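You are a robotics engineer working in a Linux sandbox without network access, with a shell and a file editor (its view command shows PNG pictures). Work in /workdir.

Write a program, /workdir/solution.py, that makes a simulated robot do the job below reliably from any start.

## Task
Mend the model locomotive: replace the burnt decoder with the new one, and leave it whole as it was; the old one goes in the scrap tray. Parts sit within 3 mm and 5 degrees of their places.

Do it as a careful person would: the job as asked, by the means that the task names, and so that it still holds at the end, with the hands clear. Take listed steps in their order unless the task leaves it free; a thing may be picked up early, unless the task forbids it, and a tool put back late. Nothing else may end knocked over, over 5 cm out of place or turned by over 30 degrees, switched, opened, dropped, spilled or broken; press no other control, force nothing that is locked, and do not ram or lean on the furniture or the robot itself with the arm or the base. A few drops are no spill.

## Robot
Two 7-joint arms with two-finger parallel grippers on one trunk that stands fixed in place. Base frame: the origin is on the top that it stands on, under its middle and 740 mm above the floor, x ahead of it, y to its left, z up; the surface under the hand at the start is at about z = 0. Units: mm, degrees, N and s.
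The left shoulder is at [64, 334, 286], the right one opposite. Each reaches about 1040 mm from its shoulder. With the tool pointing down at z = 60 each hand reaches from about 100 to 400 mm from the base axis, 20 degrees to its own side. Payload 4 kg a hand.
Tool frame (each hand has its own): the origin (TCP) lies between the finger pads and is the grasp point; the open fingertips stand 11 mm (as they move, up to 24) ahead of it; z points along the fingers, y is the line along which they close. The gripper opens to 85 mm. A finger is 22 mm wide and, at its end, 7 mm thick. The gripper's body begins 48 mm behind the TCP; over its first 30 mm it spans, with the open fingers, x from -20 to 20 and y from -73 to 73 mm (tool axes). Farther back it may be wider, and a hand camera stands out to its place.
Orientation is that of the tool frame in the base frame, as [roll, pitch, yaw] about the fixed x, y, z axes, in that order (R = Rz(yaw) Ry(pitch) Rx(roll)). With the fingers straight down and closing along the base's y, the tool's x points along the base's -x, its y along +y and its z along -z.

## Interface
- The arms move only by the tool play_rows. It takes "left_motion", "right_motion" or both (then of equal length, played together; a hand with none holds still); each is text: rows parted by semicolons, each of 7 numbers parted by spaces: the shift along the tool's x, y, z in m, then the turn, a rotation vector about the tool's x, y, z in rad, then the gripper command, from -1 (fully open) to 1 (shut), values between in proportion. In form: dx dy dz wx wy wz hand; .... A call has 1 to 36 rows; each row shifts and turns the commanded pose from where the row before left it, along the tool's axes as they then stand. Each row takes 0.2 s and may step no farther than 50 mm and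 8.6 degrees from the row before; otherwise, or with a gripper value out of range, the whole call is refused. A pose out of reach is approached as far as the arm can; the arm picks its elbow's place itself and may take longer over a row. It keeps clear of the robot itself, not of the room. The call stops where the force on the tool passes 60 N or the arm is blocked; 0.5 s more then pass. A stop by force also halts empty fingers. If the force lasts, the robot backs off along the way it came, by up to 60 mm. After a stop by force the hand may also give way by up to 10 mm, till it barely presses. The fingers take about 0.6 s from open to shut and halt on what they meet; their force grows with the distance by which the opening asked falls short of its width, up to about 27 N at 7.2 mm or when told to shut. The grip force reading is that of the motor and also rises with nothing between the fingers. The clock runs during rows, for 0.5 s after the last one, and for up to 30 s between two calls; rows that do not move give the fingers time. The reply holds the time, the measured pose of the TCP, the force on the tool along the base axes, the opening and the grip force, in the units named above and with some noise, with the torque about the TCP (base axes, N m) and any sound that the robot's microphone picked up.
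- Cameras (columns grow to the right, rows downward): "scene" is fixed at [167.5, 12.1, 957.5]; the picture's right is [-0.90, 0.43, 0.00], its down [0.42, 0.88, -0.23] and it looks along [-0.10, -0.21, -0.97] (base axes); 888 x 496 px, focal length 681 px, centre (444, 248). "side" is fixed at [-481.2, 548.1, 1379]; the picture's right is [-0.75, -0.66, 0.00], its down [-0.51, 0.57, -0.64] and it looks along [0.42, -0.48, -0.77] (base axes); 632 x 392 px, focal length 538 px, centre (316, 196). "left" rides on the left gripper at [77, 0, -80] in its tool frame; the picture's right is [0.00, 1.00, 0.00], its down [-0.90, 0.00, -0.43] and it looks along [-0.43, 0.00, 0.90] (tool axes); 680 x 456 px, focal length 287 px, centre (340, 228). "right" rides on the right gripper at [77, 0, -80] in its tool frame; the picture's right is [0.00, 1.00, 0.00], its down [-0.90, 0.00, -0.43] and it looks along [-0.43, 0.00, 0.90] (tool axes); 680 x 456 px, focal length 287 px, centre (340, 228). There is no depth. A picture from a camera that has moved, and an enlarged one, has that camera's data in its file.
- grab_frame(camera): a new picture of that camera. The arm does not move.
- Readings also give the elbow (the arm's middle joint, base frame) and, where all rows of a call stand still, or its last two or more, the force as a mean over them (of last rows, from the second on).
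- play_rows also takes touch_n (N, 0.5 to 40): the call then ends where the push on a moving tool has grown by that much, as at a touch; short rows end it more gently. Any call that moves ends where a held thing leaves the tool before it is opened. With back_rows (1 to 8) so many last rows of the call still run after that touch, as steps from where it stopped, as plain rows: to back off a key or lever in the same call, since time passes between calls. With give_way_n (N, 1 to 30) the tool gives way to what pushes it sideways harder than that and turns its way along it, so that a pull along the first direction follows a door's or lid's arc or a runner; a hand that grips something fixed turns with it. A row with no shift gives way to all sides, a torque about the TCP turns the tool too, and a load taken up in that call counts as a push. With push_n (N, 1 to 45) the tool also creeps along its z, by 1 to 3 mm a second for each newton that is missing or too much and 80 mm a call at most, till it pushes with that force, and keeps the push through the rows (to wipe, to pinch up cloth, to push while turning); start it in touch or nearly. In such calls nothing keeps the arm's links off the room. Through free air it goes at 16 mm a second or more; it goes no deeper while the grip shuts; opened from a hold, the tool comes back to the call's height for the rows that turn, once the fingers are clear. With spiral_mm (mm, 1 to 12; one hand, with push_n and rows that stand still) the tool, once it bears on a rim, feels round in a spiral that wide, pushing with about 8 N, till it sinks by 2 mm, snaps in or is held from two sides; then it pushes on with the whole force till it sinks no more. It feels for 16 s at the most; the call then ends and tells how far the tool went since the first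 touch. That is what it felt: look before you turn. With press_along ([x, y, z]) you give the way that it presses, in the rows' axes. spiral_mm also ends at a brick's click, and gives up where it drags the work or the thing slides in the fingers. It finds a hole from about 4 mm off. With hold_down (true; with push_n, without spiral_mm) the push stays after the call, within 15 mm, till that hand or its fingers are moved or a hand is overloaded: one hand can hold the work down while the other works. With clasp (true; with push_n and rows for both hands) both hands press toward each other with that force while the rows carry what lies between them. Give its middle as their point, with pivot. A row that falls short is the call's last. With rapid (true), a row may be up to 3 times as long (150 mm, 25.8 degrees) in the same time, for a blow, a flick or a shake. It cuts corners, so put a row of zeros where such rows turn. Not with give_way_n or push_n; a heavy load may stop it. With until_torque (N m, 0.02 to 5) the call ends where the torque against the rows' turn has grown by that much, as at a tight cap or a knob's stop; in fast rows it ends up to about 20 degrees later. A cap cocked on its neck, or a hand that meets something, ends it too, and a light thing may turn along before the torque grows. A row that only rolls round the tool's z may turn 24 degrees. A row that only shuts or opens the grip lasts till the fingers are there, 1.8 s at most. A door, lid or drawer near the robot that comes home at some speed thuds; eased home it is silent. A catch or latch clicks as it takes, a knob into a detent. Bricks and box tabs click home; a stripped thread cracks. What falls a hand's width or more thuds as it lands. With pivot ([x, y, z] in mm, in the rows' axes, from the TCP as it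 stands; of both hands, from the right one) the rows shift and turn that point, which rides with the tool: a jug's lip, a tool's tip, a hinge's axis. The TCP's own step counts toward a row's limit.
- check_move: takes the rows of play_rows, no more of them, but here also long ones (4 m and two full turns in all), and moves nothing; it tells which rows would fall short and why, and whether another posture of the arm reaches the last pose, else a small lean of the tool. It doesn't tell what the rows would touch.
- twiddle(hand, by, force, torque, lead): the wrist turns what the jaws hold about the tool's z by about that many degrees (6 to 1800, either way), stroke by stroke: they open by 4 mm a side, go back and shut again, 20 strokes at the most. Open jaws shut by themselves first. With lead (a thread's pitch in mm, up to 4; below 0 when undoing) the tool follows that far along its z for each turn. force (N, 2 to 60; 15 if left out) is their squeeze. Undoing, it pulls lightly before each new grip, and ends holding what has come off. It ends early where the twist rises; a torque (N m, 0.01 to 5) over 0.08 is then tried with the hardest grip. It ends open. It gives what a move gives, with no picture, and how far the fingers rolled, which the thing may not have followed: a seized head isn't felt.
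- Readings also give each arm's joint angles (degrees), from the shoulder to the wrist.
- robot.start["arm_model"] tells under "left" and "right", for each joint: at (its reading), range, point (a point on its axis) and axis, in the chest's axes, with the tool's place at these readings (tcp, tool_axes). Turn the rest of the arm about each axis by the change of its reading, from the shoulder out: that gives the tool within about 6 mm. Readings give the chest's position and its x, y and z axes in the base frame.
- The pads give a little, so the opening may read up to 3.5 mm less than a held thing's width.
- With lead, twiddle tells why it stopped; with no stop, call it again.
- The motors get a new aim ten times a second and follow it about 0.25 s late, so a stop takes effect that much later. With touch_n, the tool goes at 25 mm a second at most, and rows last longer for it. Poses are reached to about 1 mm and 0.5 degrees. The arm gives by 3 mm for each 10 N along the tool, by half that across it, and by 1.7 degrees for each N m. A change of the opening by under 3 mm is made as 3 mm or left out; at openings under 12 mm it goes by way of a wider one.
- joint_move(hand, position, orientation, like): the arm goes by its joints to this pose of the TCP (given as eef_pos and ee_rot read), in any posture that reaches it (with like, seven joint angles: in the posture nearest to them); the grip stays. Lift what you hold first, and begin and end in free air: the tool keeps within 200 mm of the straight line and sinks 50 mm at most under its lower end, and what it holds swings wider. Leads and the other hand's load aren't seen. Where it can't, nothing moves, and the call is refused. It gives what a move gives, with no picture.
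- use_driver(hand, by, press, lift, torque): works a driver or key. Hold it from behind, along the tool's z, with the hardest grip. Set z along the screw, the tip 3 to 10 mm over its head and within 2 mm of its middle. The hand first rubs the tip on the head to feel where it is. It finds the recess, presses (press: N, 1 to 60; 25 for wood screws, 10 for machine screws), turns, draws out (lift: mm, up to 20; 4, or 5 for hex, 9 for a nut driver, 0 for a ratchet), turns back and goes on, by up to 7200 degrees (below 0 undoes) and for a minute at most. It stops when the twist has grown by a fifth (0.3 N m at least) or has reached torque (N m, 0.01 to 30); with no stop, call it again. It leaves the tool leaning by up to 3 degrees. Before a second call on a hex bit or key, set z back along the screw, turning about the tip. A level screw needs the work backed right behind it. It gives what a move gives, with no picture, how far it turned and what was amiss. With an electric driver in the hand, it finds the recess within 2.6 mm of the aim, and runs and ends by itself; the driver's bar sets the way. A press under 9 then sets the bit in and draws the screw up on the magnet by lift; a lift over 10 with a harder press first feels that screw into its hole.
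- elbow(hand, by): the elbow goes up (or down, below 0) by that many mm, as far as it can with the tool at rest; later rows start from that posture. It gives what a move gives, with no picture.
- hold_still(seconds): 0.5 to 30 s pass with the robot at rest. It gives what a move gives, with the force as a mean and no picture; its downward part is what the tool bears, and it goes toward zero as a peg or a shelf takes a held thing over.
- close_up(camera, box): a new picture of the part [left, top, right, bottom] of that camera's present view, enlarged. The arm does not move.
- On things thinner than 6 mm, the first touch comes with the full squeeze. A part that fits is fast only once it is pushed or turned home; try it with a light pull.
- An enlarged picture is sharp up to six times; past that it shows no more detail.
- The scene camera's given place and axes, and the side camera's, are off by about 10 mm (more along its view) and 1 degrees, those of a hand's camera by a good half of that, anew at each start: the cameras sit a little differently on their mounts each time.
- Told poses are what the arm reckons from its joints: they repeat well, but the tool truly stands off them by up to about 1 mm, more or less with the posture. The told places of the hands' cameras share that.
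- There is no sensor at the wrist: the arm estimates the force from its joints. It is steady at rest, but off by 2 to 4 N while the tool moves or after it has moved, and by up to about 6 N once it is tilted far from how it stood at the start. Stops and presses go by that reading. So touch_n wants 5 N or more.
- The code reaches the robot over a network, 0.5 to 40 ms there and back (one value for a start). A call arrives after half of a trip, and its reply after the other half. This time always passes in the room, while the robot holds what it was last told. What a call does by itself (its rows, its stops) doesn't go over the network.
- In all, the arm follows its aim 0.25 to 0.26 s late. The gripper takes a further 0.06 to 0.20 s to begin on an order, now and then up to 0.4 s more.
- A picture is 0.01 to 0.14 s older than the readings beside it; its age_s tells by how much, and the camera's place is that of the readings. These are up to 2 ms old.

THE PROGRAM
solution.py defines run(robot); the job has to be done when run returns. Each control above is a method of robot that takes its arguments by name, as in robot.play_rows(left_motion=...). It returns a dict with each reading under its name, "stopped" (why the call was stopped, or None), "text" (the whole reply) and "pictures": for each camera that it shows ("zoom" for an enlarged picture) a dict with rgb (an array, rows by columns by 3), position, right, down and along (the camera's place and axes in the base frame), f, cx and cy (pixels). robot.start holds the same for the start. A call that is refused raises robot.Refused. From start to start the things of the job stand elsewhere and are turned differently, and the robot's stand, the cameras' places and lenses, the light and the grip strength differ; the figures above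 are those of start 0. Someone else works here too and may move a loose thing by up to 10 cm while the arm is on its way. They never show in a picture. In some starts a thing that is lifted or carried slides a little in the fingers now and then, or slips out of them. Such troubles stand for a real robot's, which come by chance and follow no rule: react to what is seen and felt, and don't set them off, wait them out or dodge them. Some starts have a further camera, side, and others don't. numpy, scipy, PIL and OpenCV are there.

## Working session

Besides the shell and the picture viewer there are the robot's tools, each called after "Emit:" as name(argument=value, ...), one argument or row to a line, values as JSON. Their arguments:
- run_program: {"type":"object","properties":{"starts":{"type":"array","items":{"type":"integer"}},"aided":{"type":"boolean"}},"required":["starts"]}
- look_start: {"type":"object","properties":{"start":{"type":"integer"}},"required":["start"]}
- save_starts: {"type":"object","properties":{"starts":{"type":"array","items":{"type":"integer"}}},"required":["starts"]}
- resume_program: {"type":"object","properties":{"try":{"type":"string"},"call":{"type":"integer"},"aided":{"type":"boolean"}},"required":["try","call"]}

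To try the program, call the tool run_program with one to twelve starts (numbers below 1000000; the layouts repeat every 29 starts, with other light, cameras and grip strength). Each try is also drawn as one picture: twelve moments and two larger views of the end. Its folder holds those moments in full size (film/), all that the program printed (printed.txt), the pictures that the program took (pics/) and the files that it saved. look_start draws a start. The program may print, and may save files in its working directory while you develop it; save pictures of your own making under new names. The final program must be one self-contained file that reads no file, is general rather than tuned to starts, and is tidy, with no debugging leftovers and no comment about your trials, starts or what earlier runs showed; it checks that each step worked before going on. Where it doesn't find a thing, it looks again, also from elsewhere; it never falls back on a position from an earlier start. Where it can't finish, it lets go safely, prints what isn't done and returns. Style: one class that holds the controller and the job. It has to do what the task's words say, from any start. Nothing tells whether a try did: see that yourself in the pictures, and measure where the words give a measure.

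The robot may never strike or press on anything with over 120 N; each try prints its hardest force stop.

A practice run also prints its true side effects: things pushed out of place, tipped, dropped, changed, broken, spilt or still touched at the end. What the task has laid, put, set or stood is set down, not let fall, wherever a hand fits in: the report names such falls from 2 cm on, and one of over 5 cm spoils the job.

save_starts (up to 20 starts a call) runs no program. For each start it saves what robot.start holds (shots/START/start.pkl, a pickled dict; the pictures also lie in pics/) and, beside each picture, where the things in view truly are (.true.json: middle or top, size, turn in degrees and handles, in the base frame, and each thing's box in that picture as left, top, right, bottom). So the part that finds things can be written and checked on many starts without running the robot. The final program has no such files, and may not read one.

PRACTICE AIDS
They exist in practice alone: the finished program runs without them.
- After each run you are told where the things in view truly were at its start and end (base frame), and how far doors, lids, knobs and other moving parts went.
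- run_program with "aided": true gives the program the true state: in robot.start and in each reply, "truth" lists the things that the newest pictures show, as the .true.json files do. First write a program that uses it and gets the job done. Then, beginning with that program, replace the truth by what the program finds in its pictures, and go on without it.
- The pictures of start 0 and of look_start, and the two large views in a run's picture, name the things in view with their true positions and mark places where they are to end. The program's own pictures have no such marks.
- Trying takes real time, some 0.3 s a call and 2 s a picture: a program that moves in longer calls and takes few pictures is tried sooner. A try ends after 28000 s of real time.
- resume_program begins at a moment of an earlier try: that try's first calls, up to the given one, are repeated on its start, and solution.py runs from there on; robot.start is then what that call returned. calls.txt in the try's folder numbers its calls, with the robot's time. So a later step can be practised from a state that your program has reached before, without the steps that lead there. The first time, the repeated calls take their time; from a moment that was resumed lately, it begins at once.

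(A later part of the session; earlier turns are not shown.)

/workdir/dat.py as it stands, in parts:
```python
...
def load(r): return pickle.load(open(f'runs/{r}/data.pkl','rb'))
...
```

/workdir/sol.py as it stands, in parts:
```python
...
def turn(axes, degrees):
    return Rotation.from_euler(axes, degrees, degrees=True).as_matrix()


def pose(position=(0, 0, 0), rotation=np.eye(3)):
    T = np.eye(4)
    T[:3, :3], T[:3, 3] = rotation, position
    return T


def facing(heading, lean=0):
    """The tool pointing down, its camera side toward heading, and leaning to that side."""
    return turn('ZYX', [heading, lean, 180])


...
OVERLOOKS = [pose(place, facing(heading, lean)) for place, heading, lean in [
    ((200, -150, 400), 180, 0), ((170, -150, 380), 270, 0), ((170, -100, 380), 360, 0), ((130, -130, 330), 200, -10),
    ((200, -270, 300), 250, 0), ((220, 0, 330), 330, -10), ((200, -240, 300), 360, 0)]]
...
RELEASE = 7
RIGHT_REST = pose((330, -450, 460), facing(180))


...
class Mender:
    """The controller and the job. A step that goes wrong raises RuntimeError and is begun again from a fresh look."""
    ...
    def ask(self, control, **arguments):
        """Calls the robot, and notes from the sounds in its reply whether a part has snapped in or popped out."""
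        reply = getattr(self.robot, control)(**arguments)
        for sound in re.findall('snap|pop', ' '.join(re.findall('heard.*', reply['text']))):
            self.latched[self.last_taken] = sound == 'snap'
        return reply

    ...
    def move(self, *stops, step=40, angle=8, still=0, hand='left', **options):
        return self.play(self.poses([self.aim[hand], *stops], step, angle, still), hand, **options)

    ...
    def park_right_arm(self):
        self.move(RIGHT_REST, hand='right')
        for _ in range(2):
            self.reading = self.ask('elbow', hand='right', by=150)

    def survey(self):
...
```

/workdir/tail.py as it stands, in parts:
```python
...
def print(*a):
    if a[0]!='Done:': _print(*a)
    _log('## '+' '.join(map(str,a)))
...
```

```bash
cd /workdir && ls runs | tail -40 | tr '\n' ' '; echo; for d in runs/03[0-7]* runs/042*; do [ -f $d/log.txt ] && echo "$d meet=$(grep -c 'meet the other arm' $d/log.txt) elb=$(grep -E '^ +[0-9]+ +t[0-9]+ e1' $d/log.txt | sed 's/.*w85.1//; s/.*w85.0//' | cut -c1-90 | tr '\n' '#')"; done 2>/dev/null | head -70
```

```text
031_start101 031_start102 031_start103 031_start104 031_start105 031_start106 031_start107 031_start46 032_start104 033_start104 034_start104 035_start104 036_start10 037_start104 037_start108 037_start109 037_start110 037_start111 037_start112 037_start113 037_start114 038_start104 039_start114 040_start104 041_start104 041_start114 041_start115 041_start116 041_start117 041_start118 041_start119 041_start120 042_start114 042_start121 042_start122 042_start123 042_start124 042_start125 042_start126 042_start127 
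runs/030_start10 meet=0 elb=  2   t2 e1 [456.8 -49.3 382.3] [180.0 -0.1 180.0] F[0.0 -0.1 0.5] w85.3  right hand out o#  3   t3 e1 [456.8 -49.3 382.3] [180.0 -0.1 180.0] F[-0.2 0.1 0.3] w85.3  right hand out o#
runs/030_start13 meet=0 elb=  2   t2 e1 [456.1 -58.5 382.4] [-180.0 0.0 180.0] F[0.0 0.0 0.0] w85.2  right hand out of#  3   t3 e1 [456.1 -58.5 382.5] [-180.0 0.0 180.0] F[-0.2 0.0 -0.1] w85.2  right hand out #
runs/030_start15 meet=14 elb=  right hand out of reach, approached as far as the arm can: row 1#  right hand out of reach, approached as far as the arm can: row 1#
runs/030_start17 meet=0 elb=  2   t2 e1 [457.3 -51.4 367.1] [-180.0 0.0 180.0] F[0.1 0.0 0.0] w85.2  right hand out of#  3   t3 e1 [457.3 -51.4 367.1] [-180.0 0.0 180.0] F[-0.1 0.0 -0.1] w85.2  right hand out #
runs/030_start18 meet=2 elb=  2   t2 e1 [459.6 -18.6 382.4] [180.0 0.0 180.0] F[0.0 0.1 0.1] w85.2  right hand out of #  3   t3 e1 [459.7 -18.6 382.3] [180.0 0.0 180.0] F[-0.1 0.0 0.0] w85.2  right hand out of#
runs/030_start19 meet=0 elb=  right hand out of reach, approached as far as the arm can: row 1#  right hand out of reach, approached as far as the arm can: row 1#
runs/030_start2 meet=0 elb=  2   t2 e1 [456.0 -59.3 382.5] [-180.0 0.0 -180.0] F[0.0 0.0 0.0] w85.2  right hand out o#  3   t3 e1 [456.0 -59.3 382.4] [-180.0 0.0 -180.0] F[0.1 -0.1 0.0] w85.2  right hand out #
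runs/030_start8 meet=0 elb=  2   t3 e1 [459.4 -10.2 382.3] [-180.0 0.0 179.9] F[-0.1 -0.1 0.4] w85.2  right hand out #  3   t3 e1 [459.4 -10.2 382.3] [-180.0 0.0 179.9] F[-0.1 -0.1 0.3] w85.2  right hand out #
runs/031_start101 meet=2 elb=  2   t2 e1 [459.4 -22.0 382.5] [-180.0 0.0 180.0] F[0.4 0.1 0.2] w85.3  right hand out of#  3   t3 e1 [459.4 -22.0 382.4] [-180.0 0.0 180.0] F[0.3 0.0 0.3] w85.3  right hand out of#
runs/031_start102 meet=0 elb=  2   t2 e1 [456.0 -58.5 382.3] [180.0 0.0 180.0] F[-0.3 -0.3 0.2] w85.3  right hand out o#  3   t3 e1 [456.0 -58.5 382.3] [180.0 0.0 180.0] F[-0.3 -0.3 0.2] w85.3  right hand out o#
runs/031_start103 meet=2 elb=  2   t2 e1 [450.2 -90.9 314.9] [180.0 0.0 -180.0] F[0.4 -0.2 -0.4] w85.3  right hand out #  3   t3 e1 [450.2 -90.9 314.8] [180.0 0.0 -180.0] F[0.4 -0.1 -0.4] w85.3  right hand out #
runs/031_start104 meet=6 elb=  2   t2 e1 [459.2 -25.5 382.4] [180.0 0.0 180.0] F[-0.2 -0.1 -0.5] w85.2  right hand out #  3   t3 e1 [459.2 -25.5 382.3] [180.0 0.0 180.0] F[-0.4 -0.2 -0.5] w85.2  right hand out #
runs/031_start105 meet=2 elb=  right hand out of reach, approached as far as the arm can: row 1#  right hand out of reach, approached as far as the arm can: row 1#
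runs/031_start106 meet=0 elb=  2   t2 e1 [459.7 -5.1 382.2] [180.0 0.0 180.0] F[0.4 0.3 0.2] w85.3  right hand out of r#  3   t3 e1 [459.7 -5.1 382.1] [180.0 0.0 180.0] F[0.5 0.3 0.1] w85.3  right hand out of r#
runs/031_start107 meet=0 elb=  right hand out of reach, approached as far as the arm can: row 1#  right hand out of reach, approached as far as the arm can: row 1#
runs/031_start46 meet=0 elb=  right hand out of reach, approached as far as the arm can: row 1#  right hand out of reach, approached as far as the arm can: row 1#
runs/037_start104 meet=2 elb=  2   t2 e1 [459.2 -25.5 382.4] [180.0 0.0 180.0] F[-0.1 0.0 0.0] w85.2  right hand out of#  3   t3 e1 [459.2 -25.5 382.3] [180.0 0.0 180.0] F[-0.1 -0.1 -0.1] w85.2  right hand out #
runs/037_start108 meet=0 elb=  2   t2 e1 [457.9 -41.7 369.7] [-180.0 0.0 180.0] F[-0.1 -0.6 0.1] w85.2  right hand out #  3   t3 e1 [457.9 -41.7 369.7] [-180.0 0.0 180.0] F[-0.1 -0.3 0.1] w85.2  right hand out #
runs/037_start109 meet=0 elb=  2   t2 e1 [453.9 -77.7 318.0] [-179.9 0.1 -179.9] F[-0.7 0.4 0.0] w85.2  right hand out #  3   t3 e1 [453.9 -77.7 317.9] [-179.9 0.1 -179.9] F[-0.7 0.3 0.0] w85.2  right hand out #
runs/037_start110 meet=0 elb=  right hand out of reach, approached as far as the arm can: row 1#  right hand out of reach, approached as far as the arm can: row 1#
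runs/037_start111 meet=0 elb=  2   t2 e1 [458.0 -41.2 382.5] [180.0 0.0 -180.0] F[-0.1 -0.1 0.0] w85.2  right hand out #  3   t3 e1 [458.1 -41.3 382.3] [180.0 0.0 -180.0] F[-0.1 -0.1 0.0] w85.2  right hand out #
runs/037_start112 meet=0 elb=  right hand out of reach, approached as far as the arm can: row 1#  right hand out of reach, approached as far as the arm can: row 1#
runs/037_start113 meet=0 elb=  2   t2 e1 [459.9 -10.3 363.3] [-180.0 0.0 180.0] F[0.5 0.5 0.5] w85.3  right hand out of#  3   t3 e1 [459.9 -10.3 363.2] [-180.0 0.0 180.0] F[0.4 0.7 0.4] w85.3  right hand out of#
runs/037_start114 meet=12 elb=  2   t3 e1 [454.4 -70.6 382.4] [180.0 0.0 179.9] F[0.1 0.0 0.0] w85.3  right hand out of #  3   t3 e1 [454.4 -70.5 382.4] [180.0 0.0 179.9] F[0.0 -0.1 0.0] w85.3  right hand out of#
runs/042_start114 meet=0 elb=  2   t3 e1 [454.4 -70.6 382.4] [180.0 0.0 179.9] F[0.1 0.0 0.0] w85.3  right hand out of #  3   t3 e1 [454.4 -70.5 382.4] [180.0 0.0 179.9] F[0.0 -0.1 0.0] w85.3  right hand out of#
runs/042_start121 meet=0 elb=  right hand out of reach, approached as far as the arm can: row 1#  right hand out of reach, approached as far as the arm can: row 1#
runs/042_start122 meet=0 elb=  2   t2 e1 [459.9 -10.4 382.5] [-179.9 0.0 -180.0] F[0.8 -0.2 0.3] w85.2  right hand out #  3   t3 e1 [460.0 -10.4 382.4] [-179.9 0.0 -180.0] F[0.9 -0.1 0.0] w85.2  right hand out #
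runs/042_start123 meet=0 elb=  2   t3 e1 [460.3 -5.3 382.7] [180.0 0.1 180.0] F[0.2 -0.3 -0.2] w85.3  right hand out of#  3   t3 e1 [460.3 -5.3 382.6] [180.0 0.1 180.0] F[0.2 -0.3 -0.1] w85.3  right hand out of#
runs/042_start124 meet=0 elb=  2   t2 e1 [459.3 -28.2 382.7] [180.0 0.1 -179.8] F[-0.1 0.1 0.0] w85.2  right hand out o#  3   t3 e1 [459.3 -28.2 382.7] [180.0 0.0 -179.8] F[-0.1 0.0 0.1] w85.2  right hand out o#
runs/042_start125 meet=32 elb=  2   t3 e1 [460.0 -0.5 382.3] [-180.0 0.0 -180.0] F[-0.1 0.5 0.4] w85.2  right hand out o#  3   t4 e1 [460.0 -0.5 382.2] [-180.0 0.0 -180.0] F[-0.1 0.4 0.4] w85.2  right hand out o#
runs/042_start126 meet=2 elb=  right hand out of reach, approached as far as the arm can: row 1 | head pan, tilt: [-53.#  right hand out of reach, approached as far as the arm can: row 1 | head pan, tilt: [-53.#
runs/042_start127 meet=0 elb=  2   t2 e1 [369.8 -72.5 321.2] [180.0 0.0 -179.9] F[-0.2 0.0 0.3] w85.2  right hand out o#  3   t3 e1 [369.8 -72.5 321.1] [180.0 0.0 -179.9] F[0.0 0.0 0.2] w85.2  right hand out of#
```

```bash
cd /workdir && head -40 runs/042_start125/log.txt | cut -c1-260; ls runs/042_start125; head -20 runs/042_start125/calls.txt | cut -c1-200
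```

```text
  1   t2 p1 [460.1 -0.6 382.1] [-180.0 0.0 -180.0] F[-0.2 0.4 0.3] w85.2  
  2   t3 e1 [460.0 -0.5 382.3] [-180.0 0.0 -180.0] F[-0.1 0.5 0.4] w85.2  right hand out of reach, approached as far as the arm can: row 1
  3   t4 e1 [460.0 -0.5 382.2] [-180.0 0.0 -180.0] F[-0.1 0.4 0.4] w85.2  right hand out of reach, approached as far as the arm can: row 1
## Done: parking the right arm
  4   t5 p1 [460.0 -0.5 382.2] [-180.0 0.0 -180.0] F[-0.1 0.4 0.4] w54.4  
  6   t8 p10 [199.6 -149.5 400.2] [-180.0 0.0 -180.0] F[-0.9 -1.5 -0.3] w54.4  
  9   t11 p14 [169.9 -149.8 379.7] [179.8 0.2 -89.8] F[1.1 -1.0 1.6] w54.4  
 12   t15 p14 [169.8 -99.7 379.2] [179.7 0.0 0.1] F[-1.9 -1.5 -1.2] w54.4  
E0 flat leaflet [308.0 -230.0 0.0 -0.0 26.8 -4.0] v[0, 1, 2] True truth [405.0, -237.0, 133.0] y-94.0 t0
E1 search shell [180.5 -223.2 42.2 2.8 -1.5 -90.8] v[0, 1, 2] like 0.86 cpu 3 truth [180.0, -220.0, 79.0] y-90.0 t0
 14   check left hand would fall short: row 1, 2 (row 1: the arm would meet the other arm; short by 5.0 mm and 0.0 degrees; another posture of the arm reaches the last pose)
 15   check left hand would fall short: row 3, 4 (row 3: the arm would meet the other arm; short by 5.0 mm and 0.0 degrees; another posture of the arm reaches the last pose)
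 16   t24 p9 [176.9 -262.6 190.7] [-179.8 -0.2 -11.4] F[-1.3 -1.1 -0.8] w54.4  left hand out of reach, approached as far as the arm can: row 7 (row 7: the arm would meet the other arm; short by 6.0 mm and 0.0 degrees)
## Setback: the arm fell short of its aim
 17   t26 h1 [176.8 -262.4 190.4] [-180.0 -0.2 -11.3] F[-0.9 -0.6 -0.6] w54.4  
 18   check left hand would fall short: row 1, 2, 3, 4 (row 1: the arm would meet the other arm; short by 55.0 mm and 39.0 degrees; another posture of the arm reaches the last pose)
 20   t32 p29 [201.1 -149.0 398.4] [-179.9 -0.5 -179.8] F[-1.3 -1.5 0.6] w54.4  
 23   t35 p14 [170.4 -149.5 378.1] [179.5 -0.2 -90.0] F[-1.1 0.5 0.0] w54.4  
 26   t39 p14 [170.4 -99.4 378.4] [179.8 0.3 0.1] F[-0.3 -1.1 1.4] w54.4  
E2 flat leaflet [308.0 -230.0 0.0 -0.0 26.8 -4.0] v[3, 4, 5] True truth [405.0, -237.0, 133.0] y-94.0 t0
E3 search shell [180.3 -223.3 42.9 2.4 -1.9 -90.6] v[3, 4, 5] like 0.86 cpu 4 truth [180.0, -220.0, 79.0] y-90.0 t0
 29   t50 p9 [178.5 -264.1 184.3] [179.7 0.3 -12.7] F[0.4 0.7 2.8] w54.4  
 32   t55 p23 [182.1 -173.9 185.0] [-179.6 -0.3 -172.4] F[-0.2 0.8 1.0] w54.4  
 35   t58 p13 [179.7 -219.4 149.4] [179.8 -0.1 -92.6] F[-0.7 -0.8 2.0] w54.4  
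E4 cal shell [179.2 -219.9 51.0 -0.1 0.1 -89.7] v[3, 4, 5, 6, 7, 8] share 0.85 mount [-0.11 5.11 -0.36 0.36 -0.14 -0.24] truth [180.0, -220.0, 79.0] y-90.0 t0
E5 cal shell [179.2 -219.9 51.0 -0.2 0.1 -89.7] v[3, 4, 5, 6, 7, 8] share 0.85 mount [-0.28 5.12 -0.34 0.37 -0.09 -0.27] truth [180.0, -220.0, 79.0] y-90.0 t0
E6 flat leaflet [310.0 -226.0 0.0 -0.0 26.8 -4.0] v[3, 4, 5] True truth [405.0, -237.0, 133.0] y-94.0 t0
E7 flat pad [158.0 -56.0 0.0 0.0 0.0 88.0] v[3, 4, 5] True truth [160.0, -55.0, 6.0] y-90.0 t0
E8 flat tray [64.0 -125.5 0.0 0.0 0.0 175.8] v[3, 4, 5] True truth [64.0, -124.0, 11.0] y175.0 t0
E9 search new decoder [253.4 -51.1 11.2 -1.8 3.5 -145.5] v[3, 4, 5] like 0.70 cpu 5 truth [255.0, -52.0, 10.0] y-145.0 t0
## Done: finding the things
 37   check left hand would fall short: row 1 (row 1: the arm would meet the other arm; short by 17.0 mm and 0.0 degrees; no clear posture reaches the last pose from here; it does wi
 38   check left hand would fall short: row 3, 4 (row 3: the arm would meet the other arm; short by 6.0 mm and 0.0 degrees; no clear posture reaches the last pose from here; it does 
 41   t74 p8 [178.9 -227.7 197.4] [179.5 0.0 -47.7] F[-0.8 0.8 1.1] w54.4  
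 43   check left hand would fall short: row 1, 2, 3 (row 1: the arm would meet the other arm; short by 0.0 mm and 28.0 degrees; another posture of the arm reaches the last pose)
 45   check left hand would fall short: row 1, 2, 3 (row 1: the arm would meet the other arm; short by 0.0 mm and 28.0 degrees; another posture of the arm reaches the last pose)
 47   t79 p25 [178.8 -228.0 196.7] [-179.8 -0.1 177.6] F[-0.2 -2.8 1.2] w54.4  
E10 search shell [179.0 -219.9 51.0 -0.3 0.1 -89.7] v[9, 10] like 0.91 cpu 2 truth [180.0, -220.0, 79.0] y-90.0 t0
 49   check left hand would fall short: row 1, 2, 3, 4, 5, 6, 7 (row 1: the arm would meet the other arm; short by 26.0 mm and 38.0 degrees; another posture of the arm reaches the la
## pick shell w38 tool [179 -223 77 180 0 -90]
calls.txt
dev.pkl
film
film.png
log.txt
pics
printed.txt
solution.py
1 1.6 s play_rows
2 2.6 s elbow
3 4.1 s elbow
4 5.2 s play_rows
5 5.3 s check_move
6 7.8 s play_rows
7 7.8 s grab_frame
8 7.9 s check_move
9 11.2 s play_rows
10 11.2 s grab_frame
11 11.3 s check_move
12 14.6 s play_rows
13 14.7 s grab_frame
14 22.5 s check_move
15 22.5 s check_move
16 24.5 s play_rows
17 25.5 s hold_still
18 25.6 s check_move
19 25.6 s check_move
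20 31.9 s play_rows
```

```bash
cd /workdir && python - <<'E'
import pickle,glob,numpy as np
for i in range(29):
    try: s=pickle.load(open('shots/%d/start.pkl'%i,'rb'))
    except Exception as e: print(i,'none'); continue
    k=[k for k in s if k.startswith('right_joint')][0]
    print(i,np.round(s['right_eef_pos']),np.round(s[k]),np.round(s['right_elbow']),np.round(s['arm_model']['right']['point'][0]), np.round(s['chest position']) if 'chest position' in s else [k for k in s if 'chest' in k])
s=pickle.load(open('shots/0/start.pkl','rb'))
print(s['arm_model']['right'])
E
```

```text
0 [ 283. -362.  318.] [ -97.  -28.  -52.  113.  -22.   86. -130.] [  76. -127.  654.] [  60. -330. -128.] [  0.   0. 286.]
1 [ 436. -451.  292.] [  28.   19.   62.   96.  -18.   76. -142.] [ 191. -270.  681.] [  60. -330. -128.] [ -0.   0. 286.]
2 [ 301. -452.  363.] [ -53.   -6.  -22.  101.   -2.   84. -149.] [  28. -298.  704.] [  60. -330. -128.] [ -0.   0. 286.]
3 [ 256. -382.  341.] [ -82.  -23.  -40.  112.  -15.   87. -135.] [  31. -165.  672.] [  60. -330. -128.] [  0.   0. 286.]
4 [ 350. -462.  319.] [ -15.    2.   10.  103.   -0.   76. -155.] [  71. -339.  706.] [  60. -330. -128.] [  0.   0. 286.]
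5 [ 274. -370.  288.] [ -96.  -27.  -53.  118.  -21.   79. -130.] [  71. -137.  660.] [  60. -330. -128.] [  0.  -0. 286.]
6 [ 293. -458.  378.] [ -54.   -7.  -22.   99.   -2.   87. -147.] [  25. -292.  704.] [  60. -330. -128.] [  0.  -0. 286.]
7 [ 336. -427.  370.] [ -27.   -3.   -7.   98.   -0.   85. -160.] [  39. -325.  706.] [  60. -330. -128.] [  0.  -0. 286.]
8 [ 290. -358.  302.] [ -95.  -26.  -56.  115.  -22.   81. -134.] [  70. -139.  661.] [  60. -330. -128.] [ -0.  -0. 286.]
9 [ 341. -423.  377.] [ -24.   -2.   -6.   96.   -0.   87. -161.] [  43. -328.  706.] [  60. -330. -128.] [ -0.   0. 286.]
10 [ 415. -471.  381.] [  28.   14.   65.   84.  -12.   90. -144.] [ 158. -289.  693.] [  60. -330. -128.] [ -0.   0. 286.]
11 [ 255. -383.  313.] [ -83.  -22.  -42.  116.  -15.   81. -135.] [  32. -167.  673.] [  60. -330. -128.] [  0.   0. 286.]
12 [ 418. -467.  367.] [  24.   13.   57.   86.  -11.   87. -146.] [ 153. -299.  695.] [  60. -330. -128.] [ -0.   0. 286.]
13 [ 283. -362.  354.] [ -97.  -29.  -49.  107.  -22.   92. -129.] [  79. -124.  652.] [  60. -330. -128.] [ -0.  -0. 286.]
14 [ 427. -459.  379.] [  30.   16.   67.   83.  -15.   90. -144.] [ 170. -278.  689.] [  60. -330. -128.] [ -0.   0. 286.]
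15 [ 401. -438.  298.] [  45.   23.   87.  101.  -23.   78. -134.] [ 185. -219.  672.] [  60. -330. -128.] [ -0.   0. 286.]
16 [ 289. -358.  294.] [ -95.  -26.  -56.  116.  -22.   80. -134.] [  68. -142.  662.] [  60. -330. -128.] [ -0.   0. 286.]
17 [ 368. -450.  349.] [  -0.    2.   23.   96.   -1.   81. -157.] [  79. -336.  706.] [  60. -330. -128.] [  0.  -0. 286.]
18 [ 297. -455.  284.] [ -32.   -3.   -4.  114.   -0.   69. -152.] [  36. -321.  706.] [  60. -330. -128.] [  0.  -0. 286.]
19 [ 412. -473.  378.] [  26.   13.   62.   85.  -11.   89. -144.] [ 152. -295.  695.] [  60. -330. -128.] [ -0.  -0. 286.]
20 [ 267. -374.  291.] [ -83.  -21.  -48.  119.  -16.   76. -139.] [  34. -177.  677.] [  60. -330. -128.] [ -0.  -0. 286.]
21 [ 430. -458.  290.] [  26.   18.   61.   97.  -17.   75. -142.] [ 186. -277.  684.] [  60. -330. -128.] [ -0.  -0. 286.]
22 [ 300. -348.  328.] [ -96.  -28.  -56.  109.  -22.   87. -135.] [  74. -131.  657.] [  60. -330. -128.] [  0.  -0. 286.]
23 [ 411. -455.  376.] [  38.   16.   77.   87.  -15.   90. -141.] [ 161. -263.  689.] [  60. -330. -128.] [  0.   0. 286.]
24 [ 262. -377.  366.] [ -82.  -23.  -41.  107.  -15.   91. -136.] [  31. -165.  672.] [  60. -330. -128.] [  0.   0. 286.]
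25 [ 435. -452.  297.] [  27.   18.   61.   95.  -16.   76. -144.] [ 186. -276.  684.] [  60. -330. -128.] [ -0.  -0. 286.]
26 [ 262. -378.  349.] [ -82.  -23.  -42.  110.  -15.   88. -136.] [  31. -165.  672.] [  60. -330. -128.] [ -0.   0. 286.]
27 [ 411. -473.  314.] [  25.   15.   61.   95.  -13.   78. -142.] [ 164. -291.  692.] [  60. -330. -128.] [  0.   0. 286.]
28 [ 351. -415.  343.] [ -14.   -1.    3.  101.    0.   80. -164.] [  51. -334.  707.] [  60. -330. -128.] [ -0.  -0. 286.]
{'at': [-96.75, -28.19, -52.36, 112.82, -22.03, 85.68, -130.35], 'range': [[-175.0, 175.0], [-126.0, 126.0], [-175.0, 175.0], [2.0, 145.0], [-175.0, 175.0], [-117.0, 117.0], [-175.0, 175.0]], 'point': [[60.0, -330.0, -128.3], [54.7, -329.4, 0.0], [60.0, -229.9, 185.5], [76.1, -127.3, 368.5], [214.9, -281.8, 350.3], [283.3, -362.3, 342.2], [283.4, -362.1, 174.8]], 'axis': [[0.0, 0.0, 1.0], [0.9931, -0.1175, 0.0], [-0.0555, -0.4691, -0.8814], [0.6885, 0.6213, -0.374], [-0.6449, 0.7605, 0.076], [0.7627, 0.6468, 0.0], [0.0004, -0.0004, 1.0]], 'slides': [False, False, False, False, False, False, False], 'tcp': [283.4, -362.0, 32.7], 'tool_axes': [[-1.0, 0.0009, 0.0004], [0.0009, 1.0, 0.0004], [-0.0004, 0.0004, -1.0]]}
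```

```bash
cd /workdir && cat sol.py > solution.py && cat >> solution.py <<'E'

def run(robot):
    M=Mender(robot)
    def show(t):
        r=M.reading; k=[k for k in r if k.startswith('right_joint')][0]
        print(t,np.round(r['right_elbow']),np.round(r[k]),np.round(r['right_eef_pos']))
    M.move(RIGHT_REST, hand='right'); show('moved')
    for _ in range(2):
        M.reading = M.ask('elbow', hand='right', by=150); show('elbow')
    try:
        M.reading=M.ask('joint_move',hand='right',position=[330,-450,460],orientation=[180,0,180],like=[-24,-2,0,70,0,110,-155]); show('joint')
        print(M.reading['text'][-200:])
    except robot.Refused as e: print('refused',e)
E
python -c "import solution"
```

```text
(no output)
```

Emit:
run_program(
  starts=[9,15,27,0,17,14],
  aided=true,
)

```text
start 9: the program ran to its end; ended at 4 s after 4 calls; force stops 0; side effects: none; picture: runs/043_start9/film.png
truly, at the start (base frame, mm): new decoder middle [255.0, -52.0, 10.0], turned -145.0 degrees; locomotive shell middle [180.0, -220.0, 79.0], turned -90.0 degrees; scrap top [64.0, -124.0, 4.0], turned 175.0 degrees; locomotive leaflet middle [405.0, -237.0, 133.0], turned -94.0 degrees; locomotive chassis middle [180.0, -220.0, 46.0], turned -90.0 degrees
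truly, at the end (base frame, mm): new decoder middle [255.0, -52.0, 10.0], turned -145.0 degrees; locomotive shell middle [180.0, -220.0, 79.0], turned -90.0 degrees; scrap top [64.0, -124.0, 4.0], turned 175.0 degrees; locomotive leaflet middle [405.0, -237.0, 133.0], turned -94.0 degrees
moved [  47. -330.  706.] [ -27.   -2.   -2.   80.   -0.  102. -156.] [ 330. -450.  460.]
elbow [  48. -330.  706.] [ -26.   -2.   -2.   80.    0.  102. -156.] [ 330. -450.  460.]
elbow [  48. -330.  706.] [ -26.   -2.   -2.   80.    0.  102. -156.] [ 330. -450.  460.]
joint [  48. -330.  706.] [ -26.   -2.   -2.   80.    0.  102. -156.] [ 330. -450.  460.]

right_joint angles: [-26.5, -1.5, -2.2, 80.0, 0.0, 101.6, -155.8]
right_elbow: [47.9, -330.1, 705.9]
chest position: [-0.1, 0.1, 285.8]
chest axes: [[1.0, 0.0, 0.0], [0.0, 1.0, 0.0], [0.0, 0.0, 1.0]]

start 15: the program ran to its end; ended at 11 s after 4 calls; force stops 0; side effects: none; picture: runs/043_start15/film.png
truly, at the start (base frame, mm): new decoder middle [98.0, -66.0, 10.0], turned 88.0 degrees; locomotive shell middle [180.0, -220.0, 79.0], turned -90.0 degrees; scrap top [70.0, -163.0, 4.0], turned -99.0 degrees; locomotive leaflet middle [406.0, -173.0, 133.0], turned -89.0 degrees; wiring chart middle [469.0, 295.0, 145.0], turned -90.0 degrees; locomotive chassis middle [180.0, -220.0, 46.0], turned -90.0 degrees
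truly, at the end (base frame, mm): new decoder middle [98.0, -66.0, 10.0], turned 88.0 degrees; locomotive shell middle [180.0, -220.0, 79.0], turned -90.0 degrees; scrap top [70.0, -163.0, 4.0], turned -99.0 degrees; locomotive leaflet middle [406.0, -173.0, 133.0], turned -89.0 degrees; wiring chart middle [469.0, 295.0, 145.0], turned -90.0 degrees
moved [ 111. -236.  693.] [  69.   14.  117.   82.  -13.  104. -134.] [ 330. -450.  460.]
elbow [  94. -255.  699.] [  76.   10.  119.   82.   -9.  103. -139.] [ 330. -450.  460.]
elbow [  71. -284.  704.] [  97.    5.  131.   82.   -4.  102. -146.] [ 330. -450.  460.]
joint [  46. -329.  706.] [ -25.   -2.   -0.   80.   -0.  101. -156.] [ 330. -450.  460.]
right_joint angles: [-24.9, -1.8, -0.3, 80.3, -0.3, 101.4, -155.6]
right_elbow: [46.0, -329.1, 706.0]
chest position: [-0.1, 0.0, 286.0]
chest axes: [[1.0, 0.0, 0.0], [0.0, 1.0, 0.0], [0.0, 0.0, 1.0]]

start 27: the program ran to its end; ended at 7 s after 4 calls; force stops 0; side effects: none; picture: runs/043_start27/film.png
truly, at the start (base frame, mm): new decoder middle [214.0, -71.0, 10.0], turned -116.0 degrees; locomotive shell middle [180.0, -220.0, 79.0], turned -90.0 degrees; scrap top [80.0, -220.0, 4.0], turned 159.0 degrees; locomotive leaflet middle [390.0, -240.0, 133.0], turned -84.0 degrees; locomotive chassis middle [180.0, -220.0, 46.0], turned -90.0 degrees
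truly, at the end (base frame, mm): new decoder middle [214.0, -71.0, 10.0], turned -116.0 degrees; locomotive shell middle [180.0, -220.0, 79.0], turned -90.0 degrees; scrap top [80.0, -220.0, 4.0], turned 159.0 degrees; locomotive leaflet middle [390.0, -240.0, 133.0], turned -84.0 degrees
moved [  34. -359.  705.] [  37.   -6.   54.   82.    5.  102. -162.] [ 330. -451.  460.]
elbow [  36. -358.  705.] [  37.   -6.   55.   82.    5.  102. -161.] [ 330. -450.  460.]
elbow [  36. -358.  705.] [  37.   -6.   55.   82.    5.  102. -161.] [ 330. -450.  460.]
joint [  45. -332.  706.] [ -15.   -2.    8.   80.    0.  102. -156.] [ 330. -450.  460.]
.1
right_joint angles: [-15.4, -2.0, 8.4, 80.4, 0.3, 101.6, -156.3]
right_elbow: [44.9, -332.1, 706.0]
chest position: [0.0, 0.1, 286.0]
chest axes: [[1.0, 0.0, 0.0], [0.0, 1.0, 0.0], [0.0, 0.0, 1.0]]

start 0: the program ran to its end; ended at 8 s after 4 calls; force stops 0; side effects: none; picture: runs/043_start0/film.png
truly, at the start (base frame, mm): new decoder middle [272.0, -247.0, 10.0], turned 47.0 degrees; locomotive shell middle [180.0, -220.0, 79.0], turned -90.0 degrees; scrap top [91.0, -194.0, 4.0], turned 78.0 degrees; locomotive leaflet middle [407.0, -227.0, 133.0], turned -88.0 degrees; locomotive chassis middle [180.0, -220.0, 46.0], turned -90.0 degrees; scrap tray middle [91.0, -194.0, 11.0], turned 78.0 degrees; antistatic pad middle [160.0, -55.0, 6.0], turned -90.0 degrees; wiring chart middle [469.0, 295.0, 145.0], turned -90.0 degrees; blue plug middle [179.0, 80.0, 7.0], turned -90.0 degrees
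truly, at the end (base frame, mm): new decoder middle [272.0, -247.0, 10.0], turned 47.0 degrees; locomotive shell middle [180.0, -220.0, 79.0], turned -90.0 degrees; scrap top [91.0, -194.0, 4.0], turned 78.0 degrees; locomotive leaflet middle [407.0, -227.0, 133.0], turned -88.0 degrees; locomotive chassis middle [180.0, -220.0, 46.0], turned -90.0 degrees; antistatic pad middle [160.0, -55.0, 6.0], turned -90.0 degrees; wiring chart middle [469.0, 295.0, 145.0], turned -90.0 degrees; blue plug middle [179.0, 80.0, 7.0], turned -90.0 degrees
moved [  87. -264.  701.] [-121.   -9.  -80.   79.   -9.  103. -141.] [ 330. -450.  460.]
elbow [  60. -304.  706.] [-115.   -2.  -85.   78.   -2.  102. -150.] [ 330. -450.  460.]
elbow [  60. -304.  706.] [-115.   -2.  -85.   79.   -2.  102. -150.] [ 330. -450.  460.]
joint [  48. -324.  706.] [ -52.   -1.  -27.   80.   -0.  102. -155.] [ 330. -450.  460.]
right_joint angles: [-52.2, -1.2, -26.8, 79.5, -0.5, 101.5, -154.8]
right_elbow: [48.1, -324.0, 706.0]
chest position: [0.0, 0.1, 285.9]
chest axes: [[1.0, 0.0, 0.0], [0.0, 1.0, 0.0], [0.0, 0.0, 1.0]]

start 17: the program ran to its end; ended at 5 s after 4 calls; force stops 0; side effects: none; picture: runs/043_start17/film.png
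truly, at the start (base frame, mm): new decoder middle [257.0, -197.0, 10.0], turned -23.0 degrees; locomotive shell middle [180.0, -220.0, 79.0], turned -90.0 degrees; scrap top [68.0, -171.0, 4.0], turned -131.0 degrees; locomotive leaflet middle [400.0, -289.0, 133.0], turned -88.0 degrees; locomotive chassis middle [180.0, -220.0, 46.0], turned -90.0 degrees; wiring chart middle [469.0, 295.0, 145.0], turned -90.0 degrees
truly, at the end (base frame, mm): new decoder middle [257.0, -197.0, 10.0], turned -23.0 degrees; locomotive shell middle [180.0, -220.0, 79.0], turned -90.0 degrees; scrap top [68.0, -171.0, 4.0], turned -131.0 degrees; locomotive leaflet middle [400.0, -289.0, 133.0], turned -88.0 degrees; wiring chart middle [469.0, 295.0, 145.0], turned -90.0 degrees
moved [  42. -336.  706.] [  -0.   -3.   22.   81.    1.  102. -157.] [ 329. -450.  460.]
elbow [  44. -336.  706.] [  -0.   -2.   22.   81.    1.  102. -157.] [ 330. -450.  461.]
elbow [  44. -336.  706.] [  -0.   -2.   22.   81.    1.  102. -157.] [ 330. -450.  461.]
joint [  47. -328.  706.] [ -33.   -2.   -8.   80.   -0.  102. -156.] [ 330. -450.  460.]
right_joint angles: [-32.7, -1.5, -8.2, 79.9, -0.2, 101.6, -155.5]
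right_elbow: [47.2, -327.9, 706.1]
chest position: [0.1, -0.0, 285.8]
chest axes: [[1.0, 0.0, 0.0], [0.0, 1.0, 0.0], [0.0, 0.0, 1.0]]

start 14: the program ran to its end; ended at 7 s after 4 calls; force stops 0; side effects: none; picture: runs/043_start14/film.png
truly, at the start (base frame, mm): new decoder middle [42.0, -239.0, 10.0], turned 141.0 degrees; locomotive shell middle [180.0, -220.0, 79.0], turned -90.0 degrees; scrap top [81.0, -107.0, 4.0], turned -1.0 degrees; locomotive leaflet middle [381.0, -215.0, 133.0], turned -87.0 degrees; wiring chart middle [469.0, 295.0, 145.0], turned -90.0 degrees
truly, at the end (base frame, mm): new decoder middle [42.0, -239.0, 10.0], turned 141.0 degrees; locomotive shell middle [180.0, -220.0, 79.0], turned -90.0 degrees; scrap top [81.0, -107.0, 4.0], turned -1.0 degrees; locomotive leaflet middle [381.0, -215.0, 133.0], turned -87.0 degrees; wiring chart middle [469.0, 295.0, 145.0], turned -90.0 degrees
moved [  32. -371.  704.] [  46.   -7.   60.   82.    7.  102. -164.] [ 330. -450.  460.]
elbow [  34. -369.  704.] [  45.   -7.   61.   82.    6.  102. -164.] [ 330. -451.  460.]
elbow [  34. -369.  704.] [  45.   -7.   61.   82.    6.  102. -164.] [ 330. -450.  460.]
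joint [  46. -331.  706.] [ -18.   -2.    6.   80.    0.  102. -156.] [ 330. -450.  460.]
1
right_joint angles: [-18.3, -1.8, 5.5, 80.3, 0.3, 101.7, -156.3]
right_elbow: [46.1, -331.0, 705.9]
chest position: [-0.1, 0.3, 285.8]
chest axes: [[1.0, 0.0, 0.0], [0.0, 1.0, 0.0], [0.0, 0.0, 1.0]]
```

```bash
cd /workdir && cat sol.py > solution.py && cat >> solution.py <<'E'

def run(robot):
    M=Mender(robot)
    def show(t):
        r=M.reading
        for h in ('left','right'):
            k=[k for k in r if k.startswith(h+'_joint')][0]
            print(t,h,np.round(r[h+'_elbow']),np.round(r[k]),np.round(r[h+'_eef_pos']))
    M.park_right_arm(); show('parked')
    for T in OVERLOOKS[:3]:
        M.move(T)
    show('over')
    place=pose([180,-220,51],turn('z',-90))
    for spot, swing in (([45, 0, 135], 80), ([-45, 0, 135], -80), ([0, 0, 100], 0)):
        try: M.move(place @ pose(spot, facing(swing)))
        except RuntimeError as e: print(e, M.reading['text'][:200])
        show('cal')
E
python -c "import solution"
```

```text
(no output)
```

Emit:
run_program(
  starts=[125,13,15],
  aided=true,
)

```text
start 125: the program ran to its end; ended at 16 s after 9 calls; force stops 0; side effects: none; picture: runs/044_start125/film.png
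truly, at the start (base frame, mm): new decoder middle [255.0, -52.0, 10.0], turned -145.0 degrees; locomotive shell middle [180.0, -220.0, 79.0], turned -90.0 degrees; scrap top [64.0, -124.0, 4.0], turned 175.0 degrees; locomotive leaflet middle [405.0, -237.0, 133.0], turned -94.0 degrees; locomotive chassis middle [180.0, -220.0, 46.0], turned -90.0 degrees; wiring chart middle [469.0, 295.0, 145.0], turned -90.0 degrees
truly, at the end (base frame, mm): new decoder middle [255.0, -52.0, 10.0], turned -145.0 degrees; locomotive shell middle [180.0, -220.0, 79.0], turned -90.0 degrees; scrap top [64.0, -124.0, 4.0], turned 175.0 degrees; locomotive chassis middle [180.0, -220.0, 46.0], turned -90.0 degrees; locomotive leaflet middle [405.0, -237.0, 133.0], turned -94.0 degrees; scrap tray middle [64.0, -124.0, 11.0], turned 175.0 degrees; antistatic pad middle [160.0, -55.0, 6.0], turned -90.0 degrees; blue plug middle [179.0, 80.0, 7.0], turned -90.0 degrees; blue lead middle [65.0, 109.0, 3.0]; blue plug middle [179.0, 138.0, 7.0], turned -90.0 degrees
parked left [238. 219. 650.] [ 34.  30. -12.  53.   6.  98. 137.] [460.  -0. 382.]
parked right [  71. -283.  704.] [  96.    6.  131.   82.   -4.  102. -146.] [ 330. -450.  460.]
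over left [ 73. 200. 686.] [ 87.  18.  17.  72.  -5.  91. -71.] [ 169. -100.  380.]
over right [  71. -283.  704.] [  96.    6.  130.   82.   -4.  102. -146.] [ 330. -450.  460.]
cal left [ 96.  27. 575.] [ 84.  46.  13.  59. -10.  75. -63.] [ 180. -266.  185.]
cal right [  71. -283.  704.] [  96.    6.  130.   82.   -4.  102. -146.] [ 330. -450.  460.]
the arm fell short of its aim time_s: 15.4
left_eef_pos: [179.7, -254.2, 185.4]
left_ee_rot: [-180.0, -0.1, -29.0]
left_wrist_force: [0.2, -0.9, 1.4]
left_torque: [0.16, 0.3, 0.13]
left_gripper_width: 85.2
left_gripper_force: 0.0

cal left [105.  38. 585.] [ 82.  44.   8.  62.  -6.  73. -45.] [ 180. -254.  185.]
cal right [  71. -283.  704.] [  96.    6.  130.   82.   -4.  102. -146.] [ 330. -450.  460.]
the arm fell short of its aim time_s: 16.2
left_eef_pos: [179.4, -254.4, 185.6]
left_ee_rot: [-180.0, -0.1, -29.0]
left_wrist_force: [0.2, -0.9, 1.4]
left_torque: [0.16, 0.3, 0.13]
left_gripper_width: 85.2
left_gripper_force: 0.0

cal left [105.  38. 585.] [ 82.  44.   8.  62.  -6.  73. -46.] [ 179. -254.  186.]
cal right [  71. -283.  704.] [  96.    6.  130.   82.   -4.  102. -146.] [ 330. -450.  460.]

start 13: the program ran to its end; ended at 21 s after 9 calls; force stops 0; side effects: none; picture: runs/044_start13/film.png
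truly, at the start (base frame, mm): new decoder middle [254.0, -288.0, 10.0], turned 112.0 degrees; locomotive shell middle [180.0, -219.0, 79.0], turned -90.0 degrees; scrap top [75.0, -128.0, 4.0], turned -82.0 degrees; locomotive leaflet middle [415.0, -275.0, 133.0], turned -93.0 degrees; locomotive chassis middle [180.0, -220.0, 46.0], turned -90.0 degrees
truly, at the end (base frame, mm): new decoder middle [254.0, -288.0, 10.0], turned 112.0 degrees; locomotive shell middle [180.0, -219.0, 79.0], turned -90.0 degrees; scrap top [75.0, -128.0, 4.0], turned -82.0 degrees; locomotive chassis middle [180.0, -220.0, 46.0], turned -90.0 degrees; scrap tray middle [75.0, -128.0, 11.0], turned -82.0 degrees; antistatic pad middle [160.0, -55.0, 6.0], turned -90.0 degrees; locomotive leaflet middle [415.0, -275.0, 133.0], turned -93.0 degrees; blue plug middle [178.0, 80.0, 7.0], turned -90.0 degrees; blue lead middle [65.0, 109.0, 3.0]; blue plug middle [178.0, 138.0, 7.0], turned -90.0 degrees; yellow plug middle [176.0, 204.0, 7.0], turned -90.0 degrees
parked left [237. 157. 626.] [ 46.  36.   4.  42.  -2. 102. 137.] [456. -58. 382.]
parked right [  73. -281.  704.] [-117.   -6.  -81.   79.   -6.  102. -145.] [ 330. -450.  460.]
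over left [ 47. 188. 682.] [ 98.  19.  34.  72. -11.  92. -66.] [ 170. -101.  379.]
over right [  73. -281.  704.] [-117.   -6.  -81.   79.   -6.  102. -145.] [ 330. -450.  460.]
cal left [ 61.  16. 566.] [ 91.  48.  29.  59. -21.  77. -56.] [ 180. -266.  185.]
cal right [  73. -281.  704.] [-117.   -6.  -81.   79.   -6.  102. -145.] [ 330. -450.  460.]
cal left [143. 106. 632.] [71. 35. -9. 82.  6. 64. 88.] [ 180. -176.  185.]
cal right [  73. -281.  704.] [-117.   -6.  -81.   79.   -6.  102. -145.] [ 330. -450.  460.]
cal left [ 98.  50. 598.] [83. 42. 10. 74. -8. 64. 18.] [ 179. -221.  150.]
cal right [  73. -281.  704.] [-117.   -6.  -81.   79.   -6.  102. -145.] [ 330. -450.  460.]

start 15: the program ran to its end; ended at 16 s after 9 calls; force stops 0; side effects: none; picture: runs/044_start15/film.png
truly, at the start (base frame, mm): new decoder middle [98.0, -66.0, 10.0], turned 88.0 degrees; locomotive shell middle [180.0, -220.0, 79.0], turned -90.0 degrees; scrap top [70.0, -163.0, 4.0], turned -99.0 degrees; locomotive leaflet middle [406.0, -173.0, 133.0], turned -89.0 degrees; wiring chart middle [469.0, 295.0, 145.0], turned -90.0 degrees; locomotive chassis middle [180.0, -220.0, 46.0], turned -90.0 degrees
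truly, at the end (base frame, mm): new decoder middle [98.0, -66.0, 10.0], turned 88.0 degrees; locomotive shell middle [180.0, -220.0, 79.0], turned -90.0 degrees; locomotive chassis middle [180.0, -220.0, 46.0], turned -90.0 degrees; scrap tray middle [70.0, -163.0, 11.0], turned -99.0 degrees; locomotive leaflet middle [406.0, -173.0, 133.0], turned -89.0 degrees; antistatic pad middle [160.0, -55.0, 6.0], turned -90.0 degrees; blue plug middle [179.0, 80.0, 7.0], turned -90.0 degrees; blue lead middle [65.0, 109.0, 3.0]; blue plug middle [179.0, 138.0, 7.0], turned -90.0 degrees
parked left [243. 223. 649.] [ 32.  30. -16.  56.   8.  95. 135.] [460.  -3. 368.]
parked right [  71. -284.  704.] [  97.    5.  131.   82.   -4.  102. -146.] [ 330. -450.  460.]
over left [ 77. 201. 686.] [ 85.  18.  14.  72.  -4.  91. -72.] [ 169. -100.  379.]
over right [  71. -284.  704.] [  97.    5.  131.   82.   -4.  102. -146.] [ 330. -450.  459.]
cal left [105.  29. 577.] [ 83.  46.  10.  59.  -7.  75. -64.] [ 180. -265.  186.]
cal right [  71. -283.  704.] [  97.    6.  131.   82.   -4.  102. -146.] [ 330. -450.  460.]
the arm fell short of its aim time_s: 15.3
left_eef_pos: [179.2, -253.4, 185.8]
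left_ee_rot: [179.9, 0.1, -30.0]
left_wrist_force: [-0.8, -0.6, 0.7]
left_torque: [0.13, -0.23, 0.05]
left_gripper_width: 85.0
left_gripper_force: 0.1
cal left [114.  40. 586.] [ 80.  44.   5.  62.  -4.  73. -46.] [ 179. -253.  186.]
cal right [  71. -284.  704.] [  97.    6.  131.   82.   -4.  102. -146.] [ 330. -450.  460.]
the arm fell short of its aim time_s: 16.0
left_eef_pos: [179.3, -253.5, 185.5]
left_ee_rot: [-180.0, 0.1, -30.0]
left_wrist_force: [-0.8, -0.5, 0.7]
left_torque: [0.12, -0.22, 0.04]
left_gripper_width: 85.0
left_gripper_force: 0.
cal left [114.  40. 586.] [ 80.  44.   5.  62.  -4.  73. -46.] [ 179. -254.  186.]
cal right [  71. -284.  704.] [  97.    6.  131.   82.   -4.  102. -146.] [ 330. -450.  460.]
```

```bash
cd /workdir && cp sol.py sol_e.py && python - <<'E'
s=open('sol.py').read()
s=s.replace("""RIGHT_REST = pose((330, -450, 460), facing(180))
""","""RIGHT_REST = dict(position=[330, -450, 460], orientation=[180, 0, 180], like=[45, -7, 61, 82, 6, 102, -164])
""")
s=s.replace("""        self.move(RIGHT_REST, hand='right')
        for _ in range(2):
            self.reading = self.ask('elbow', hand='right', by=150)
""","""        \"\"\"Puts the right hand aside, with the upper arm leaning away from the work.\"\"\"
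        self.move(pose(RIGHT_REST['position'], turn('xyz', RIGHT_REST['orientation'])), hand='right')
        try:
            self.reading = self.ask('joint_move', hand='right', **RIGHT_REST)
        except self.robot.Refused:
            self.reading = self.ask('elbow', hand='right', by=150)
""")
open('sol.py','w').write(s)
E
cat sol.py > solution.py && cat >> solution.py <<'E'

def run(robot):
    M=Mender(robot)
    def show(t,hs=('left',)):
        r=M.reading
        for h in hs:
            k=[k for k in r if k.startswith(h+'_joint')][0]
            print(t,h,np.round(r[h+'_elbow']),np.round(r[k]),np.round(r[h+'_eef_pos']))
    show('start',['right'])
    M.park_right_arm(); show('parked',['right'])
    for T in OVERLOOKS[:3]:
        M.move(T)
    place=pose([180,-220,51],turn('z',-90))
    for spot, swing in (([45, 0, 135], 80), ([-45, 0, 135], -80), ([0, 0, 100], 0)):
        try: M.move(place @ pose(spot, facing(swing)))
        except RuntimeError as e: print(e)
    show('end',['right'])
E
python -c "import solution"
```

```text
(no output)
```

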